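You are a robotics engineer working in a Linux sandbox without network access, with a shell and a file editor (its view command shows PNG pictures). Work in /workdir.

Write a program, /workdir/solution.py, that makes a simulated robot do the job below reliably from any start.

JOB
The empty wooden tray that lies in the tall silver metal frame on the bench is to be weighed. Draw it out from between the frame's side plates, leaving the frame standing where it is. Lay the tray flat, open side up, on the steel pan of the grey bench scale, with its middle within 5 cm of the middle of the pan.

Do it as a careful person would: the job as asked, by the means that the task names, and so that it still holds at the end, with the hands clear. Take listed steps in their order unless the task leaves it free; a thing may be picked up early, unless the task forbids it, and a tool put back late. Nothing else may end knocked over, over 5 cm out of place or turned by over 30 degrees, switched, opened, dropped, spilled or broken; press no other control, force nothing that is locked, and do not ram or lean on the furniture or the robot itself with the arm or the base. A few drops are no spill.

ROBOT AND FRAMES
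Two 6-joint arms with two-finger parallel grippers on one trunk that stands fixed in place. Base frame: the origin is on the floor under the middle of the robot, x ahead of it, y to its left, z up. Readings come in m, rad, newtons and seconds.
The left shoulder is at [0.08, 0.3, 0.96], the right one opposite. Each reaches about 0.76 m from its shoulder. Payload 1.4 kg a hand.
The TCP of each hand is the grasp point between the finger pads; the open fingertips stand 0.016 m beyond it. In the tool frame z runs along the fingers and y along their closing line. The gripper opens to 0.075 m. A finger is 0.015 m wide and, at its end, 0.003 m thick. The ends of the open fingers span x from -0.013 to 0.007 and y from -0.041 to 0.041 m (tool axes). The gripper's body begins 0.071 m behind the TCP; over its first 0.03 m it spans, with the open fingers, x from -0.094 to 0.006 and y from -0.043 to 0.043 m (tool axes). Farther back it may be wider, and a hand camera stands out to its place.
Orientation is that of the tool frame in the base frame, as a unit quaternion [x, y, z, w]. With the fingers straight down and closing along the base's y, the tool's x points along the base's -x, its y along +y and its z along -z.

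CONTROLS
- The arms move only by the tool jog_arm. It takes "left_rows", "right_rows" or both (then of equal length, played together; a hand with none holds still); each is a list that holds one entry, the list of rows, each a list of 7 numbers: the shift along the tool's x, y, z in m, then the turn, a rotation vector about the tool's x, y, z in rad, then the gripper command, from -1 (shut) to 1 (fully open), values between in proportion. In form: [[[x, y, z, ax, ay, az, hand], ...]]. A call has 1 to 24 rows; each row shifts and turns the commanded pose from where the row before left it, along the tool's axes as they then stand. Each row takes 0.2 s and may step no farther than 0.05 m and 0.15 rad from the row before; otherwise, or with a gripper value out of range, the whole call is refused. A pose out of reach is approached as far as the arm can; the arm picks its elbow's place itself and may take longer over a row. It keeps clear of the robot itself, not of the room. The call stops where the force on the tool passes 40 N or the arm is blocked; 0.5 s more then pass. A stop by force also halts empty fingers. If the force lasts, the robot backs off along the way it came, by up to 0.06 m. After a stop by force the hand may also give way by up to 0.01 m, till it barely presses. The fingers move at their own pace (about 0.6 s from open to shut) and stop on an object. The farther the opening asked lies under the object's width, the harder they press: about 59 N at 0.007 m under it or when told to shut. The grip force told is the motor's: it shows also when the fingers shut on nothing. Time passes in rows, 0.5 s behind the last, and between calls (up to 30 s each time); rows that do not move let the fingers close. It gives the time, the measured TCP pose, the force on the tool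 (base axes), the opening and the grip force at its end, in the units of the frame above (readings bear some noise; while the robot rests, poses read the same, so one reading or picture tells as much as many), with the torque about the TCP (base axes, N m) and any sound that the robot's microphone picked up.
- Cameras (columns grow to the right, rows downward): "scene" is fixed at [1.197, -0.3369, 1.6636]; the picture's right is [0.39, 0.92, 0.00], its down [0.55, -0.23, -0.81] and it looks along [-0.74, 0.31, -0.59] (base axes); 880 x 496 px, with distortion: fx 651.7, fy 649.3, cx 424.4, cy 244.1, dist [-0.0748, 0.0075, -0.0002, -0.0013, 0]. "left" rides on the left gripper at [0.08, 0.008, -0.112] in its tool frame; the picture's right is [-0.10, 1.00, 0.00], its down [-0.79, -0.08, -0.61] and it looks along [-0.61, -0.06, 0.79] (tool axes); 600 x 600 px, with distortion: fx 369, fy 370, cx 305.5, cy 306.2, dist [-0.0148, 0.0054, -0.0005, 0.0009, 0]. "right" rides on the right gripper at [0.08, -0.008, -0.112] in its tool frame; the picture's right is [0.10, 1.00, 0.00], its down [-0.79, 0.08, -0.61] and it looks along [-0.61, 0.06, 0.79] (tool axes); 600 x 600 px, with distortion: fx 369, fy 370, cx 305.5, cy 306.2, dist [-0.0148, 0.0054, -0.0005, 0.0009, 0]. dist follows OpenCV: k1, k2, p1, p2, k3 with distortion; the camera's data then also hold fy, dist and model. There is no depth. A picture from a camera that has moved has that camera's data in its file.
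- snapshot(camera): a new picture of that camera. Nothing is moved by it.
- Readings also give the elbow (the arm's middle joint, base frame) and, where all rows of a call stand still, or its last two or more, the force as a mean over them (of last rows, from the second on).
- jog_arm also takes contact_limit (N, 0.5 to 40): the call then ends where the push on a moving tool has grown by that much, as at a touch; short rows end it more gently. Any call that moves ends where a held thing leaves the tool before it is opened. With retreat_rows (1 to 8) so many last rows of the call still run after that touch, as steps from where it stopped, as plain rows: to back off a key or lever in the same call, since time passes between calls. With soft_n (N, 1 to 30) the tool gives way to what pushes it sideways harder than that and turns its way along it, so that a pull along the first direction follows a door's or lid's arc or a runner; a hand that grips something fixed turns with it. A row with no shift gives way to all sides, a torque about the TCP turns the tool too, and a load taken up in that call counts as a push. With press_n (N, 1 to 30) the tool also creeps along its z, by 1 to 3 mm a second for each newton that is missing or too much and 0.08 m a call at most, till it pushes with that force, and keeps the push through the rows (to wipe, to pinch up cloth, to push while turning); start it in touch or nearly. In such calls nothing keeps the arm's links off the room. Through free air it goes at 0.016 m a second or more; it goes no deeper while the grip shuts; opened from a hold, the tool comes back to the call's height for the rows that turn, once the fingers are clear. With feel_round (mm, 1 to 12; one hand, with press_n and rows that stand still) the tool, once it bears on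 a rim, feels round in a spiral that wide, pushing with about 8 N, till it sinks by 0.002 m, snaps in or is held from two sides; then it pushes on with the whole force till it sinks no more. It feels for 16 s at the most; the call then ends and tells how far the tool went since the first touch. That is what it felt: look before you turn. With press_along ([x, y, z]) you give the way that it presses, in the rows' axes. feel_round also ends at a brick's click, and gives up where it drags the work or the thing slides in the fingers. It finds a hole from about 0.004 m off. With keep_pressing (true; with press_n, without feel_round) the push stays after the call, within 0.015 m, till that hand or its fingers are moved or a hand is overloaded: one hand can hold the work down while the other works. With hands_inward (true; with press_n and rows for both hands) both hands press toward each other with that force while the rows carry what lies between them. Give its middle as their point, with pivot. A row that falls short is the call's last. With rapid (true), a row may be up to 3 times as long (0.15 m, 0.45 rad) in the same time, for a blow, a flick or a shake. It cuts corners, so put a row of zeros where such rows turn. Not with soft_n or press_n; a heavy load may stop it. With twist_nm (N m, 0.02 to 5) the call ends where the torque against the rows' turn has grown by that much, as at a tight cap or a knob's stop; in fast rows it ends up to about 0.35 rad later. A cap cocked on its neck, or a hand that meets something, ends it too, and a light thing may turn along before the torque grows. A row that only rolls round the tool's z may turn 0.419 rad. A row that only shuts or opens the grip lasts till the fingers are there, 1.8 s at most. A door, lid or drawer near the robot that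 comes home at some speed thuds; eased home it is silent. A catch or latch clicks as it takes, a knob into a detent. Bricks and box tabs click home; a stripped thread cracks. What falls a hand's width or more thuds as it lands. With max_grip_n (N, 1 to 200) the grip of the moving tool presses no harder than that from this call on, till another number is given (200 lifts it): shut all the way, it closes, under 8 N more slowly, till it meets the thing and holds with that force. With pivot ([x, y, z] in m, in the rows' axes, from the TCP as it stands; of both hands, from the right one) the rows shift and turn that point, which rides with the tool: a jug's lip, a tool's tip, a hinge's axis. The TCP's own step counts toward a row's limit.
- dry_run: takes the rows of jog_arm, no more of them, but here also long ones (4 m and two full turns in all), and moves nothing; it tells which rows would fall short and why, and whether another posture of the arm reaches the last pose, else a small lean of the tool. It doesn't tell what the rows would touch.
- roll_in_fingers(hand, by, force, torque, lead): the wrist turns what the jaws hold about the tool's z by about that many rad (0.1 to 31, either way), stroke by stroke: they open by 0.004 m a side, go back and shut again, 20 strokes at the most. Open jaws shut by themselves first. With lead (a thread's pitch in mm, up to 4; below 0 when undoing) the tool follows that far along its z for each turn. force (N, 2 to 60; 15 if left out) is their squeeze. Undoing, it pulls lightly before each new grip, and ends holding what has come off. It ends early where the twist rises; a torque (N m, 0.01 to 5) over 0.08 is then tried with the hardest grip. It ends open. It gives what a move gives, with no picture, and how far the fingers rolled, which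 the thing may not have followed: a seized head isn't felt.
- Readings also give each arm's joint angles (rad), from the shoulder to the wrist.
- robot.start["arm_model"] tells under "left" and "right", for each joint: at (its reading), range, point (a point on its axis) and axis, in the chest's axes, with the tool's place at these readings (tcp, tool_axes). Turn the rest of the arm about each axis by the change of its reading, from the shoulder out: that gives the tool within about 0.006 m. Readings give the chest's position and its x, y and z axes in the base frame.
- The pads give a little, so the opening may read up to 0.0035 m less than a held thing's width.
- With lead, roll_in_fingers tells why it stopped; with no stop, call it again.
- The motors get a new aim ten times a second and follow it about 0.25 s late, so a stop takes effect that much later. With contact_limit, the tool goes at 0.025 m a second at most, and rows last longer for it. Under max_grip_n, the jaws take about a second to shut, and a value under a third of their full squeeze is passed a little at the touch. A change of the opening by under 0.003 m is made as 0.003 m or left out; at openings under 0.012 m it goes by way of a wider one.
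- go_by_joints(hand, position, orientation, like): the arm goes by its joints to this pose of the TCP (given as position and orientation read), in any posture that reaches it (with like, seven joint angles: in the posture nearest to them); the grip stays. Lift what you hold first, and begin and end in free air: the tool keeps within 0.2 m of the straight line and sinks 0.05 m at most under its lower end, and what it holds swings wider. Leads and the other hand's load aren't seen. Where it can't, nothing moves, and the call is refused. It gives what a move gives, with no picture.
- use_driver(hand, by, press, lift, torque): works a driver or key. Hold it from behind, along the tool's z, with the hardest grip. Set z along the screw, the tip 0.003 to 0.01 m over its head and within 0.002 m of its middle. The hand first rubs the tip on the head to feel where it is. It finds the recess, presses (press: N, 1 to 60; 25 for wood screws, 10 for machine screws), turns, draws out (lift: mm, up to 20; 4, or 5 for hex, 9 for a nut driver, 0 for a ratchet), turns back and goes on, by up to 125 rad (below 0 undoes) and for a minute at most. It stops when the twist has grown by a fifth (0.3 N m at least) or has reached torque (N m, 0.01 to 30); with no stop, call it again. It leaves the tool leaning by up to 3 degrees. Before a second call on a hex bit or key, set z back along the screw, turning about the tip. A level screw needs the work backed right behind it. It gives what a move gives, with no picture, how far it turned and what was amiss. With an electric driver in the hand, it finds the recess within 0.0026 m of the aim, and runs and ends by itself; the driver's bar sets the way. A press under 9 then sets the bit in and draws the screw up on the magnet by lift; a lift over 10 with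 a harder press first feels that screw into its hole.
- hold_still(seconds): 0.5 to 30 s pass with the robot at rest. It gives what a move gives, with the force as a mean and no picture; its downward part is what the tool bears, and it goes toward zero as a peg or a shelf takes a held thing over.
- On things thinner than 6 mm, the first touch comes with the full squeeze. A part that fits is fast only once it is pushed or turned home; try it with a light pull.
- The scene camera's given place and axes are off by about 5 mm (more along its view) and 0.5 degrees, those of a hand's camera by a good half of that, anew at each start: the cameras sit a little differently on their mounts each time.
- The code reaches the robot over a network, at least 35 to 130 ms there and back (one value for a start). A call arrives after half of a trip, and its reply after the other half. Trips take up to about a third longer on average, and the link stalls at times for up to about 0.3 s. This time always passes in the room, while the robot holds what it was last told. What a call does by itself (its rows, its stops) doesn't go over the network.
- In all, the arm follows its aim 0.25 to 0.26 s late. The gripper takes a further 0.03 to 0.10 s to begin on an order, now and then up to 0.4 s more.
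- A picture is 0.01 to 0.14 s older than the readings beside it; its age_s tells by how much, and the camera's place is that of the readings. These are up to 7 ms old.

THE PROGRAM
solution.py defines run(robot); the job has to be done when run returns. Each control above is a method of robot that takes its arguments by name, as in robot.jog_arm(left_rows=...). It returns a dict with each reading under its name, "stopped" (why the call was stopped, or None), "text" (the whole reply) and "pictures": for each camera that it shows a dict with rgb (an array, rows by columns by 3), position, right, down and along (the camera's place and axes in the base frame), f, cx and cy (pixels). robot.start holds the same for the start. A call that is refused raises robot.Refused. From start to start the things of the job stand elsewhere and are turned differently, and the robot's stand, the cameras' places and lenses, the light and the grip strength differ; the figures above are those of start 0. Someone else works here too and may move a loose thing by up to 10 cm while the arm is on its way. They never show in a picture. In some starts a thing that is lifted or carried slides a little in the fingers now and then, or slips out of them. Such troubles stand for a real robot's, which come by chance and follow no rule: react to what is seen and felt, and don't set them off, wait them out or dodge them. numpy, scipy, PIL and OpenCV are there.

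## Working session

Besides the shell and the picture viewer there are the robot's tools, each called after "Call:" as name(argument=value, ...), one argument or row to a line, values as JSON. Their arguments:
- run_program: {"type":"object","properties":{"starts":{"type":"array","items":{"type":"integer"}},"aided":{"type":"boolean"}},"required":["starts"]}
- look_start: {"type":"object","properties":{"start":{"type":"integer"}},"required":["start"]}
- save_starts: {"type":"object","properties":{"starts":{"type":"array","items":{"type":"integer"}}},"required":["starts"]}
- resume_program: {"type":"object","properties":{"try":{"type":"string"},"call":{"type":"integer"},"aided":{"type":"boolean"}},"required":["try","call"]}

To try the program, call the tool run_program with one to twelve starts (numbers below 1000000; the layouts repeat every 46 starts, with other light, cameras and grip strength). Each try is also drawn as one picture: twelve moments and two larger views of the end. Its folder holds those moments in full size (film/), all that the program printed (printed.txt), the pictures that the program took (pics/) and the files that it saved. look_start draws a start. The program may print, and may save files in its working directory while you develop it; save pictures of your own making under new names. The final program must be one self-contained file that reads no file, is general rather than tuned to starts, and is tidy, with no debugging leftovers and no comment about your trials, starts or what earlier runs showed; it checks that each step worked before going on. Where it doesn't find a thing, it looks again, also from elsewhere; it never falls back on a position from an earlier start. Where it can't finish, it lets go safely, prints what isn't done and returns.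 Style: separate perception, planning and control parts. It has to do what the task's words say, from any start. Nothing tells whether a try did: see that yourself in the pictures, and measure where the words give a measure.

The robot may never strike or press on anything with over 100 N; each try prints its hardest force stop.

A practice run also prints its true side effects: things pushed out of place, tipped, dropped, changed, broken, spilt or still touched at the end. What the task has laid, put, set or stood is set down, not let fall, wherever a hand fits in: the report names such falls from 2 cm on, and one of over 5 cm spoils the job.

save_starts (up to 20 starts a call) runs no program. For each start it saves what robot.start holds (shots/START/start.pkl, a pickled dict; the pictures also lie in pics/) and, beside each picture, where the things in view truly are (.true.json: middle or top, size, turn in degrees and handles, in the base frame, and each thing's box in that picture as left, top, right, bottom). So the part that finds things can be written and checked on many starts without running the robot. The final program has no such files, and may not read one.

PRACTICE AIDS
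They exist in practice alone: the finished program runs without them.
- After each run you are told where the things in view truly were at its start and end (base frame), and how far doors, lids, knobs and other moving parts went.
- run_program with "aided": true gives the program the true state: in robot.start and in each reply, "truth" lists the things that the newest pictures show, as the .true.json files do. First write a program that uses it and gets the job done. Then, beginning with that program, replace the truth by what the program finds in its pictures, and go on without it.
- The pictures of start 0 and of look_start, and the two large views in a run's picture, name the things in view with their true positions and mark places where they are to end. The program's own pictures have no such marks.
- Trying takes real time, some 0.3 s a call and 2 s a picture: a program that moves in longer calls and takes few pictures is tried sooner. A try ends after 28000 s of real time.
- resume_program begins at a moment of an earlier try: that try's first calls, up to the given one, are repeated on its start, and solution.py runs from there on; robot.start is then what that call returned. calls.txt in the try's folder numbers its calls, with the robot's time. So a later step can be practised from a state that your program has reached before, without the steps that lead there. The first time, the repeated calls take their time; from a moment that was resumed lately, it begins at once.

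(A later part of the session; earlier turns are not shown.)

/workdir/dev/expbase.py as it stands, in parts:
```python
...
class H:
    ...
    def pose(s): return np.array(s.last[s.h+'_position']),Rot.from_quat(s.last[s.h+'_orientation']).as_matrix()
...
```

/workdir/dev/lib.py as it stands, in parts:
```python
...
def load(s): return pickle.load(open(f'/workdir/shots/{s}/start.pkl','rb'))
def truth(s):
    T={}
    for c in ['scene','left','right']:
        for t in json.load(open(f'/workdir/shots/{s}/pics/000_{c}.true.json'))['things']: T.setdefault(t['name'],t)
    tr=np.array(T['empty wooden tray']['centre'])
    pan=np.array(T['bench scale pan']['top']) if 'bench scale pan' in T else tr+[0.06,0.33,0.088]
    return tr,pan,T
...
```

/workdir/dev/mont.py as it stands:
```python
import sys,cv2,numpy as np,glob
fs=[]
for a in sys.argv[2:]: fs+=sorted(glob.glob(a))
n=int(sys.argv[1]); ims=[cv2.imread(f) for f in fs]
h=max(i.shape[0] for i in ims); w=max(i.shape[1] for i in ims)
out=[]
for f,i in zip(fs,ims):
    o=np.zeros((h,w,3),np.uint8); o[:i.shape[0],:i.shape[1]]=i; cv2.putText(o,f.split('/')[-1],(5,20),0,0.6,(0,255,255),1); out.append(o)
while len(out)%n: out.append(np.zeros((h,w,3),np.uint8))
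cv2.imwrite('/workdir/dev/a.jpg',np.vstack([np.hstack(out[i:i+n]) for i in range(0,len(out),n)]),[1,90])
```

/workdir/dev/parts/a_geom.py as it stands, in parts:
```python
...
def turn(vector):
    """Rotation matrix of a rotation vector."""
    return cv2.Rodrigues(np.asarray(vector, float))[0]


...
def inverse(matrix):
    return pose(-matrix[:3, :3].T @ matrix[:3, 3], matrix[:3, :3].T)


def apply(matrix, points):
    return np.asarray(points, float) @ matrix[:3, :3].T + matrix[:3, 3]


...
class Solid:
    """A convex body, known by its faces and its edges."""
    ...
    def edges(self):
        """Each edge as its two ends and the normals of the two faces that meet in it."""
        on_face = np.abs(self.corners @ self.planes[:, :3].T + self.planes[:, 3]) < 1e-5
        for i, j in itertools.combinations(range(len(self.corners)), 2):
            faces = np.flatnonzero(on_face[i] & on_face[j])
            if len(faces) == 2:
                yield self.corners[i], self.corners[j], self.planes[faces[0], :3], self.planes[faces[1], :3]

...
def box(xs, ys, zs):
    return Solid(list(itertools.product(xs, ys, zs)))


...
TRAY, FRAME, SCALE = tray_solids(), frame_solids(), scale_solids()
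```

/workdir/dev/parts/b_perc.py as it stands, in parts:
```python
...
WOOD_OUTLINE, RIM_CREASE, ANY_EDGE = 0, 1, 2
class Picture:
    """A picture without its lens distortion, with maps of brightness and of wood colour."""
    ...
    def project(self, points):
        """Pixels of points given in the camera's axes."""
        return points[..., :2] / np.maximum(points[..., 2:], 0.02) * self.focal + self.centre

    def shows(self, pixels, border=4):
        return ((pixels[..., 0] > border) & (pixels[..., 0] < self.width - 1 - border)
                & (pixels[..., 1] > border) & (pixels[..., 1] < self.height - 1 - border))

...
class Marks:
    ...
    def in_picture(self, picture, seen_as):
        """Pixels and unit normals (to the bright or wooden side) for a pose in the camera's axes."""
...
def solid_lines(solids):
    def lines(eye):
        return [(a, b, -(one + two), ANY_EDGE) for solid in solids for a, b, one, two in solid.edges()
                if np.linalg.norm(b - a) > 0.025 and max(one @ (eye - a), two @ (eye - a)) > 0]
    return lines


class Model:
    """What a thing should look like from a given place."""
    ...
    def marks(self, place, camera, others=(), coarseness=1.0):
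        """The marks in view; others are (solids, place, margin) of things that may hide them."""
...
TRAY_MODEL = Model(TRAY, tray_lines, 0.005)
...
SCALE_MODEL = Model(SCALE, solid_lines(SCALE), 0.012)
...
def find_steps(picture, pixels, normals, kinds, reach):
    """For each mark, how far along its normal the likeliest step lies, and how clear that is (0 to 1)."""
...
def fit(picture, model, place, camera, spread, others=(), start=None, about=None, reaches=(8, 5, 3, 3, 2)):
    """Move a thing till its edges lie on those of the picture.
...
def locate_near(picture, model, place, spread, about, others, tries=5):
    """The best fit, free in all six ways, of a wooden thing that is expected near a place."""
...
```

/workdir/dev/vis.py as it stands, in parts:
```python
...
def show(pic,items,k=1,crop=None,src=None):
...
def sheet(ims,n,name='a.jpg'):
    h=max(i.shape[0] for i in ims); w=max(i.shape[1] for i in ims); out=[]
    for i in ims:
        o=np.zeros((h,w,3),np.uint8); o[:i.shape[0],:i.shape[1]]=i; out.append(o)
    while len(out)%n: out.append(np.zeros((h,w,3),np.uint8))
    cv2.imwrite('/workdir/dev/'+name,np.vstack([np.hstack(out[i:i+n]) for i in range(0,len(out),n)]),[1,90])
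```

Call:
run_program(
  starts=[18],
  aided=true,
)

```text
start 18: the program ran to its end; ended at 48 s after 44 calls; force stops 0; side effects: none; picture: runs/006_start18/film.png
truly, at the start (base frame, m): empty wooden tray middle [0.546, -0.03, 0.897], turned -90.0 degrees; bench scale pan top [0.606, 0.3, 0.985], turned -90.0 degrees; bench scale tare button middle [0.412, 0.24, 0.944], slid to -0.0 (shut 0.0, open 0.002); bench scale middle [0.586, 0.3, 1.06], turned -90.0 degrees; brass cartridge middle [0.608, -0.51, 0.893], turned 3.0 degrees; metal frame middle [0.546, -0.03, 1.045], turned -90.0 degrees; brass cartridge middle [0.63, -0.51, 0.893], turned 3.0 degrees; brass cartridge middle [0.608, -0.31, 0.893], turned 3.0 degrees; right bench drawer middle [0.449, -0.2, 0.752], slid to 0.0 (shut 0.0, open 0.36); brass cartridge middle [0.651, -0.51, 0.893], turned 3.0 degrees
truly, at the end (base frame, m): empty wooden tray middle [0.606, 0.291, 0.998], turned -90.0 degrees; bench scale pan top [0.606, 0.3, 0.985], turned -90.0 degrees; bench scale middle [0.586, 0.3, 1.06], turned -90.0 degrees; bench scale tare button middle [0.412, 0.24, 0.944], slid to -0.0 (shut 0.0, open 0.002); brass cartridge middle [0.608, -0.51, 0.893], turned 3.0 degrees; metal frame middle [0.546, -0.03, 1.045], turned -90.0 degrees; brass cartridge middle [0.63, -0.51, 0.893], turned 3.0 degrees; brass cartridge middle [0.608, -0.31, 0.893], turned 3.0 degrees; right bench drawer middle [0.449, -0.2, 0.752], slid to 0.0 (shut 0.0, open 0.36); brass cartridge middle [0.651, -0.51, 0.893], turned 3.0 degrees
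truly, parts that move: bench scale tare button slides from 0 (shut) to 2 (open) mm: -0 at the start, -0 to -0 on the way, -0 at the end; right bench drawer slides from 0 (shut) to 360 (open) mm: 0 at the start, 0 to 0 on the way, 0 at the end
it 0.96 151 tcp in tray [-105.8921   70.48     12.4082] rot [ -0.0131 -49.1459   0.4301]
snap  [([0.329, -0.015, 1.024], -90.0, 4), ([0.546, -0.03, 1.045], -90.0, 0)]
[0.51, 2.57, -3.91]
t 32.0 err mm [-10.2     -2.0013 -11.9949] deg [-1.9947  0.507   1.1868] F [-3.6, 2.1, -4.7] M [0.13, 0.13, -0.11] open 0.0036 []
t 35.1 err mm [-1.1928 -4.6013  6.8051] deg [ 0.146   0.9227 -0.0618] F [-6.5, -0.6, -5.9] M [0.12, 0.06, -0.06] open 0.0036 []
snap over [([0.601, 0.288, 1.057], -90.0, 5), ([0.546, -0.03, 1.045], -90.0, 0)]
  fit 0.99 161 tcp in tray [-104.9697   70.5209   10.7773] rot [ -0.4882 -53.2028   0.6004]
snap  [([0.601, 0.288, 1.057], -90.0, 5), ([0.546, -0.03, 1.045], -90.0, 0)]
t 37.3 err mm [ 1.3072 -0.5013  0.7051] deg [-0.2123  0.7661 -0.1087] F [1.3, -0.1, 1.2] M [0.12, 0.31, 0.02] open 0.0036 []
snap down0.02 [([0.603, 0.29, 1.021], -90.0, 5), ([0.546, -0.03, 1.045], -90.0, 0)]
  fit 1.0 163 tcp in tray [-105.1941   70.4527   11.1037] rot [ -0.5875 -53.2146   0.4441]
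t 39.0 err mm [ 3.4072  0.8987 -2.5949] deg [ 0.1042 -0.1014  0.0511] F [3.9, 0.4, 0.0] M [0.08, 0.21, 0.09] open 0.0036 []
snap down0.01 [([0.606, 0.292, 1.009], -90.0, 4), ([0.546, -0.03, 1.045], -90.0, 0)]
  fit 0.98 160 tcp in tray [-105.5255   70.5909   11.2275] rot [ -0.5017 -53.0839   0.4254]
t 40.4 err mm [3.6072 1.0987 3.2051] deg [ 0.2672 -1.2794  0.0109] F [4.8, 0.7, 0.5] M [0.11, 0.11, 0.06] open 0.0036 []
snap down0 [([0.607, 0.292, 1.006], -90.0, 3), ([0.546, -0.03, 1.045], -90.0, 0)]
  fit 0.99 161 tcp in tray [-104.8901   70.7865   11.2733] rot [ -0.5348 -53.2096   0.3768]
t 42.1 err mm [ 3.4072 -0.3013  7.4051] deg [ 0.4262 -1.8933 -0.0358] F [5.5, 1.2, 1.8] M [0.13, -0.05, 0.05] open 0.0036 []
snap down-0.007 [([0.607, 0.292, 1.004], -90.0, 3), ([0.546, -0.03, 1.045], -90.0, 0)]
  fit 0.96 158 tcp in tray [-105.0395   70.3994   11.6633] rot [ -0.3583 -53.1856   0.4333]
t 43.7 err mm [ 3.6072  0.4987 12.7051] deg [ 0.3768 -1.9946  0.0676] F [1.4, 0.1, 3.0] M [0.13, -0.05, 0.09] open 0.0036 []
snap down-0.014 [([0.607, 0.292, 1.004], -90.0, 3), ([0.546, -0.03, 1.045], -90.0, 0)]
  fit 0.95 155 tcp in tray [-105.1152   71.0034   11.5488] rot [ -0.4768 -53.1338   0.5206]
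grip 0.0335 0.1
t 47.4 err mm [ -0.2928   0.0987 -12.9949] deg [-1.1914  1.5279  0.044 ] F [-0.2, -1.0, -3.8] M [0.05, -0.12, 0.08] open 0.0335 []
snap  [([0.606, 0.291, 0.998], -90.0, 0), ([0.546, -0.03, 1.045], -90.0, 0)]
snap  [([0.606, 0.291, 0.998], -90.0, 0), ([0.546, -0.03, 1.045], -90.0, 0)]
```

```bash
cd /workdir; head -38 runs/006_start18/printed.txt; python3 dev/mont.py 3 'runs/006_start18/pics/02[2-7]_left.png' 'runs/006_start18/pics/03[0-4]_left.png' 'runs/006_start18/pics/04[4-9]_left.png' 'runs/006_start18/pics/05*_left.png'
```

```text
t 1.3 err mm [ 0.5  0.4 -0.7] deg [-0.0929  0.661  -0.1327] F [3.9, 1.9, 3.2] M [-0.07, 0.09, -0.1] open 0.075 []
t 3.9 err mm [-0.2  2.9 -0.7] deg [ 0.3601 -0.1343  0.0383] F [-2.2, 4.1, -1.8] M [0.03, 0.09, -0.08] open 0.0342 []
t 4.8 err mm [ 2.4 -1.6  2.7] deg [-0.1519 -0.4382  0.0568] F [-2.1, 4.0, -2.6] M [0.01, -0.02, -0.01] open 0.0342 []
snap far [([0.546, -0.03, 0.897], -90.0, 0), ([0.546, -0.03, 1.045], -90.0, 0)]
  fit 0.86 191 tcp in tray [-177.0318   76.1507   90.3902] rot [  0.9782 -46.4143  -0.6055]
  dp [-5.4318  7.2507 -5.8098] [ 1.2615  3.0226 -0.1974]
t 7.2 err mm [-3.4318 -1.1493  2.8902] deg [-0.113   0.0746  0.3097] F [-2.7, 1.3, 0.6] M [0.05, 0.04, 0.06] open 0.0342 []
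t 8.0 err mm [ 1.1682 -1.9493  3.4902] deg [-0.576  -0.5451 -0.0377] F [0.9, -2.4, 2.0] M [0.09, 0.01, 0.05] open 0.0342 []
snap near [([0.546, -0.03, 0.897], -90.0, 0), ([0.546, -0.03, 1.045], -90.0, 0)]
  fit 0.96 199 tcp in tray [-122.7928   67.4987   50.6051] rot [ -1.2385 -49.5696  -0.3123]
  dp [-5.3928  6.1987 -7.1949] [ 0.8978  2.9807 -0.9624]
t 10.0 err mm [-0.9928 -0.1013 -2.2949] deg [ 0.2633  0.1837 -0.114 ] F [-5.1, 2.9, 1.7] M [0.06, 0.15, 0.0] open 0.0342 []
t 10.8 err mm [ 1.5072  0.0987 -0.9949] deg [-0.0895 -0.3802  0.1   ] F [-4.9, 4.5, 1.0] M [0.0, -0.04, 0.07] open 0.0342 []
snap near [([0.546, -0.03, 0.897], -90.0, 0), ([0.546, -0.03, 1.045], -90.0, 0)]
  fit 0.93 169 tcp in tray [-102.4358   71.284    11.8842] rot [ -0.1832 -49.3199   0.3964]
grip 0.0036 53.7
snap closed [([0.546, -0.029, 0.897], -90.0, 0), ([0.546, -0.03, 1.045], -90.0, 0)]
  fit 0.98 155 tcp in tray [-102.2253   70.3695   11.9947] rot [ -0.1893 -49.3613   0.4617]
snap  [([0.546, -0.029, 0.897], -90.0, 0), ([0.546, -0.03, 1.045], -90.0, 0)]
t 15.7 err mm [ 4.9 -1.8 -2.2] deg [-0.2507 -0.2534  0.5168] F [4.0, -3.7, 0.7] M [0.01, 0.03, -0.04] open 0.0036 []
snap pull1 [([0.501, -0.027, 0.898], -89.0, 0), ([0.546, -0.03, 1.045], -90.0, 0)]
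  fit 0.93 147 tcp in tray [-102.0765   70.2262   12.0849] rot [ -0.0436 -49.2669   0.6773]
t 18.0 err mm [-1.1  1.1 -0.5] deg [-0.4181  0.6577 -0.4654] F [3.0, -2.0, -0.9] M [-0.11, -0.15, -0.05] open 0.0036 []
snap pull2 [([0.441, -0.025, 0.898], -90.0, 0), ([0.546, -0.03, 1.045], -90.0, 0)]
  fit 0.99 155 tcp in tray [-102.0804   70.2252   12.0879] rot [ -0.0622 -49.2032   0.4955]
t 20.2 err mm [-2.2 -1.2 -0.4] deg [ 0.1495  0.2546 -0.3111] F [2.5, -3.6, -1.9] M [-0.11, -0.05, -0.07] open 0.0036 []
snap pull3 [([0.387, -0.025, 0.898], -90.0, 1), ([0.546, -0.03, 1.045], -90.0, 0)]
  fit 0.93 146 tcp in tray [-103.6224   69.9754   12.2555] rot [  0.1222 -49.2084   0.5514]
t 22.6 err mm [-0.3  0.2 -1.9] deg [0.6623 0.6734 0.1935] F [1.8, -2.5, -1.6] M [-0.13, 0.02, -0.03] open 0.0036 []
snap pull4 [([0.338, -0.02, 0.896], -89.0, 2), ([0.546, -0.03, 1.045], -90.0, 0)]
  fit 0.89 140 tcp in tray [-104.2392   70.3331   12.435 ] rot [  0.1929 -49.2074   0.3026]
snap  [([0.338, -0.02, 0.896], -89.0, 2), ([0.546, -0.03, 1.045], -90.0, 0)]
t 25.4 err mm [-5.5  9.2 -8.1] deg [ 2.7003  1.2965 -0.851 ] F [1.3, 5.0, -6.1] M [0.06, 0.11, 0.0] open 0.0036 []
snap up [([0.329, -0.015, 1.024], -90.0, 4), ([0.546, -0.03, 1.045], -90.0, 0)]
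  fit 0.96 151 tcp in tray [-105.8921   70.48     12.4082] rot [ -0.0131 -49.1459   0.4301]
snap  [([0.329, -0.015, 1.024], -90.0, 4), ([0.546, -0.03, 1.045], -90.0, 0)]
[0.51, 2.57, -3.91]
t 32.0 err mm [-10.2     -2.0013 -11.9949] deg [-1.9947  0.507   1.1868] F [-3.6, 2.1, -4.7] M [0.13, 0.13, -0.11] open 0.0036 []
```

View /workdir/dev/a.jpg

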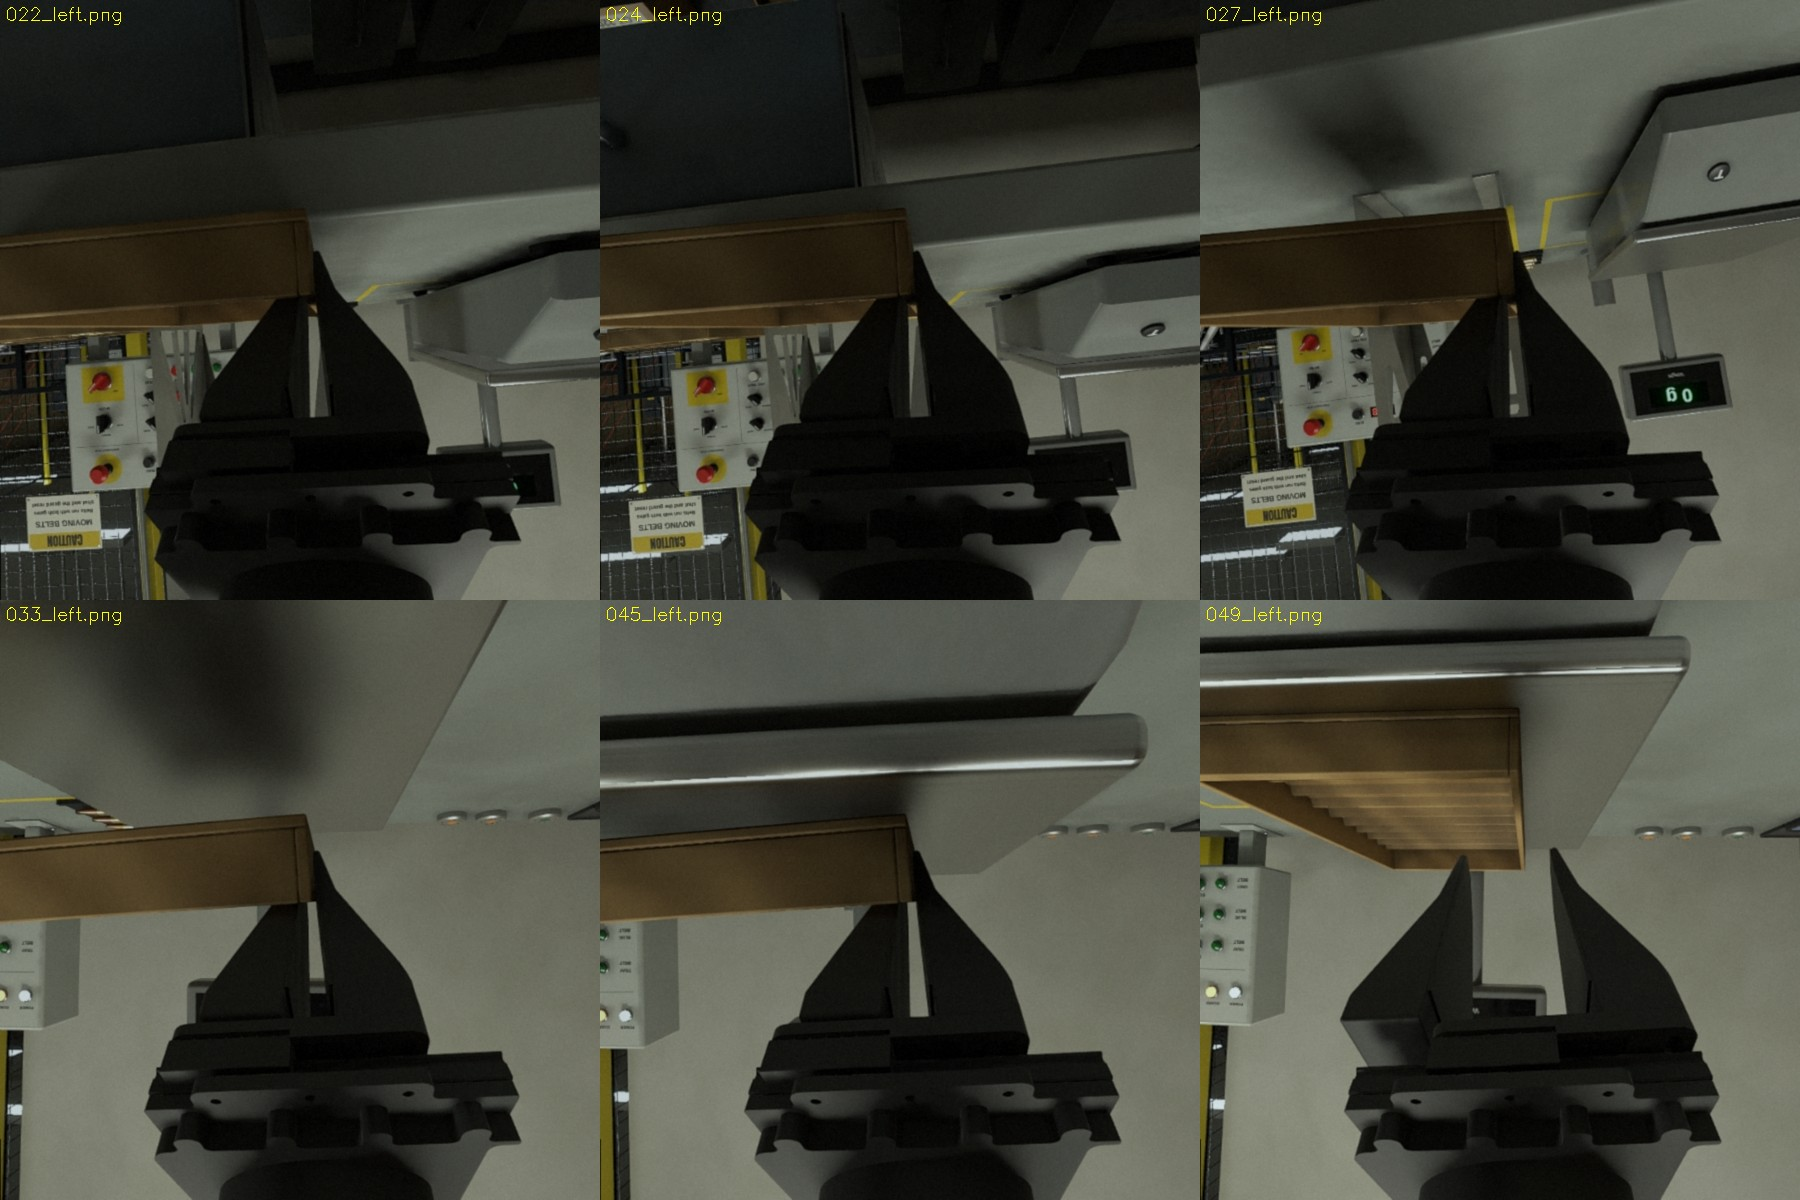

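```bash
cd /workdir/dev; cat > t3.py <<'E'
from vis import *
ims=[]
for s in (1,8,24,28,3,20):
    tr,pan,_=L.truth(s); pic=Picture(L.load(s)['pictures']['scene'])
    pl,sh,n=fit(pic,SCALE_MODEL,pose(pan),pic.pose,(.008,.008,.003,.005,.005,.008),reaches=(6,4,3,2))
    px=pic.project(apply(inverse(pic.pose)@pl,np.vstack([x.corners for x in SCALE]))); lo=np.maximum(px.min(0)-12,0).astype(int); hi=np.minimum(px.max(0)+12,[880,496]).astype(int)
    k=min(640/(hi-lo)[0],640/(hi-lo)[1])
    ims.append(show(pic,[(SCALE_MODEL,pl,pic.pose,())],k,(*lo,*hi))); print(s,sh,n,(pl[:3,3]-pan)*1e3)
sheet(ims,3)
E
python3 t3.py
```

```text
1 0.2584410011768341 99 [-1.2405 -1.6665 -1.6196]
8 0.5003972053527832 195 [-3.3212  1.2581 -0.3195]
24 0.5065275430679321 205 [ 2.5598  0.4427 -1.4634]
28 0.3634395897388458 139 [-0.3408 -3.7196  3.0037]
3 0.319247841835022 125 [-0.4848  1.8025  0.5703]
20 0.3299257457256317 140 [-4.7152  0.1925 -0.3724]
```

View /workdir/dev/a.jpg

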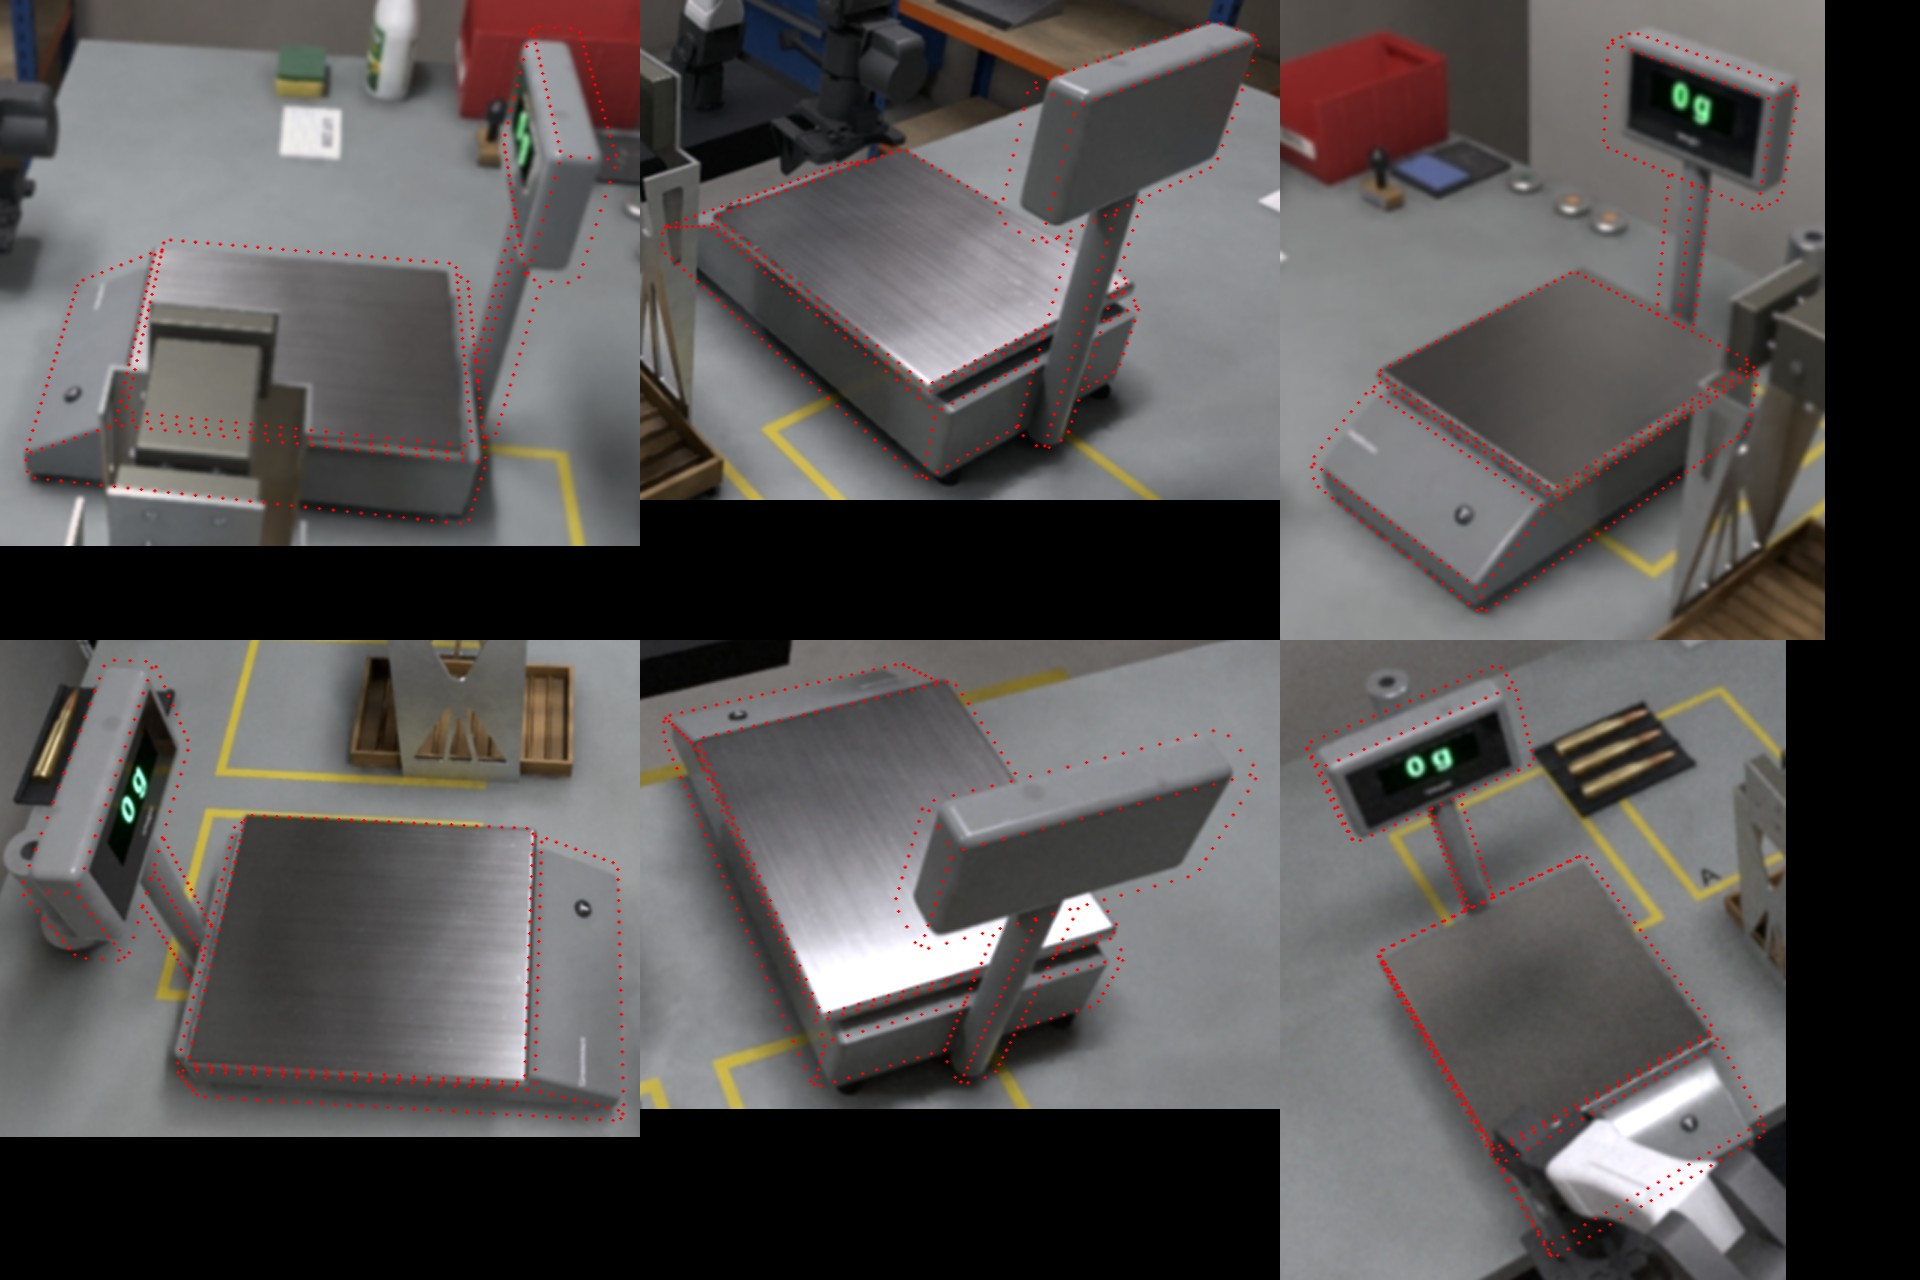

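```bash
cd /workdir/dev; cat > cal.py <<'E'
from vis import *
data=[]
for s in range(34):
    tr,pan,T=L.truth(s); pic=Picture(L.load(s)['pictures']['scene'])
    tray=pose(tr+[0,0,.0005]); oth=lambda p:[(FRAME,p@pose((0,0,-.0175)),0.002)]
    pl,sh,n=locate_near(pic,TRAY_MODEL,tray,[.002]*3+[.01]*3,pic.pose[:3,3],oth)
    pic.pose=tray@inverse(pl)@pic.pose
    sc=pose(pan, turn((0,-0.04,0)) if pan[2]<.983 else None)
    data.append([pic,sc,pose((tr[0],tr[1],.88))])
def scale(P):
    prof=((P['xf'],P['zb']),(P['xf'],P['zf']),(P['xs'],P['zt']),(P['xb'],P['zt']),(P['xb'],P['zb']))
    S=[box((-P['a'],P['a']),(-P['b'],P['b']),(-P['t'],P['z'])),Solid([(x,y,z) for x,z in prof for y in(-P['w'],P['w'])]),
       box((P['d0'],P['d1']),(-P['dw'],P['dw']),(P['dz0'],P['dz1'])),
       box((P['d0']-.003,P['d0']),(-P['sw'],P['sw']),(P['sz0'],P['sz1']))]
    post=Solid([(P['px']+P['pr']*np.cos(a),P['pr']*np.sin(a),z) for a in np.arange(12)*np.pi/6 for z in(-.09,P['dz0'])])
    def lines(eye):
        sil=lambda so:[(a,b,-(o+t),ANY_EDGE) for a,b,o,t in so.edges() if np.linalg.norm(b-a)>.025 and (o@(eye-a)>0)!=(t@(eye-a)>0)]
        return solid_lines(S[:3])(eye)+sil(post)+(sil(S[3]) if eye[0]<P['d0'] else [])
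    return Model(S+[post],lines,.012)
def frame(P):
    a,b=P['a'],P['b']
    S=[box((-P['hx'],P['hx']),(-P['hy'],P['hy']),(P['hz0'],P['hz1']))]
    for s in(1,-1):
        S.append(box((-P['jx'],P['jx']),(s*P['jy'],s*b),(P['jz0'],P['jz1'])))
        S.append(box((-a,a),(s*(b-.005),s*b),(0,P['pz'])))
        for e in(1,-1):
            S.append(Solid([(e*x,s*y,z) for x in(a-.004,a) for y,z in((b,P['fz']),(b-.005,P['fz']),(b-P['fw'],P['pz']),(b,P['pz']))]))
    return Model(S,solid_lines(S),.012)
def ev(M,idx):
    tot=0
    for d in data:
        pic,pl=d[0],d[idx]
        m=M.marks(pl,pic.pose,[(FRAME,d[2],.003)] if idx==1 else ())
        px,n=m.in_picture(pic,inverse(pic.pose)@pl); ok=pic.shows(px)
        off,cl=find_steps(pic,px[ok],n[ok],m.kinds[ok],3)
        tot+=(cl*np.exp(-.5*(off/1.0)**2)-0.3).sum()
    return tot
def opt(mk,P,idx,spread):
    for it in range(3):
        M=mk(P)
        for d in data: d[idx]=fit(d[0],M,d[idx],d[0].pose,spread,[(FRAME,d[2],.003)] if idx==1 else (),reaches=(4,3,2))[0] if it else d[idx]
        best=ev(M,idx)
        for k in P:
            v0=P[k]
            for dv in ((-.008,-.004,.004,.008),(-.004,-.002,.002,.004),(-.002,-.001,.001,.002))[it]:
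                Q=dict(P);Q[k]=round(v0+dv,4)
                try: e=ev(mk(Q),idx)
                except Exception: continue
                if e>best: best=e;P=Q
        print(round(best),P,flush=True)
if sys.argv[1]=='s': opt(scale,dict(a=.14,b=.12,t=.009,z=0,xf=-.228,zb=-.091,zf=-.063,xs=-.15,zt=-.02,xb=.15,w=.12,d0=.156,d1=.186,dw=.087,dz0=.157,dz1=.251,sw=.075,sz0=.168,sz1=.242,px=.165,pr=.014),1,[.003]*3+[.006]*3)
else: opt(frame,dict(a=.066,b=.082,hx=.032,hy=.046,hz0=.277,hz1=.33,jx=.039,jy=.061,jz0=.277,jz1=.33,pz=.277,fz=.02,fw=.046),2,[.002]*3+[.004]*3)
E
(OMP_NUM_THREADS=1 timeout 560 python3 cal.py s > cs.txt & OMP_NUM_THREADS=1 timeout 560 python3 cal.py f > cf.txt; wait); cat cs.txt cf.txt
```

```text
1913 {'a': 0.144, 'b': 0.124, 't': 0.009, 'z': 0, 'xf': -0.232, 'zb': -0.083, 'zf': -0.067, 'xs': -0.146, 'zt': -0.016, 'xb': 0.15, 'w': 0.12, 'd0': 0.156, 'd1': 0.186, 'dw': 0.087, 'dz0': 0.157, 'dz1': 0.251, 'sw': 0.075, 'sz0': 0.172, 'sz1': 0.242, 'px': 0.173, 'pr': 0.014}
3168 {'a': 0.144, 'b': 0.124, 't': 0.009, 'z': 0, 'xf': -0.232, 'zb': -0.081, 'zf': -0.067, 'xs': -0.146, 'zt': -0.016, 'xb': 0.15, 'w': 0.12, 'd0': 0.156, 'd1': 0.186, 'dw': 0.087, 'dz0': 0.159, 'dz1': 0.251, 'sw': 0.077, 'sz0': 0.172, 'sz1': 0.242, 'px': 0.173, 'pr': 0.014}
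3560 {'a': 0.144, 'b': 0.124, 't': 0.009, 'z': 0, 'xf': -0.232, 'zb': -0.08, 'zf': -0.067, 'xs': -0.147, 'zt': -0.016, 'xb': 0.15, 'w': 0.12, 'd0': 0.156, 'd1': 0.186, 'dw': 0.088, 'dz0': 0.159, 'dz1': 0.251, 'sw': 0.076, 'sz0': 0.172, 'sz1': 0.242, 'px': 0.172, 'pr': 0.014}
3732 {'a': 0.066, 'b': 0.082, 'hx': 0.032, 'hy': 0.046, 'hz0': 0.277, 'hz1': 0.33, 'jx': 0.039, 'jy': 0.061, 'jz0': 0.273, 'jz1': 0.33, 'pz': 0.273, 'fz': 0.028, 'fw': 0.046}
4931 {'a': 0.066, 'b': 0.082, 'hx': 0.032, 'hy': 0.046, 'hz0': 0.277, 'hz1': 0.33, 'jx': 0.039, 'jy': 0.061, 'jz0': 0.275, 'jz1': 0.33, 'pz': 0.273, 'fz': 0.03, 'fw': 0.046}
5140 {'a': 0.066, 'b': 0.082, 'hx': 0.032, 'hy': 0.046, 'hz0': 0.277, 'hz1': 0.33, 'jx': 0.04, 'jy': 0.061, 'jz0': 0.275, 'jz1': 0.33, 'pz': 0.273, 'fz': 0.03, 'fw': 0.046}
```

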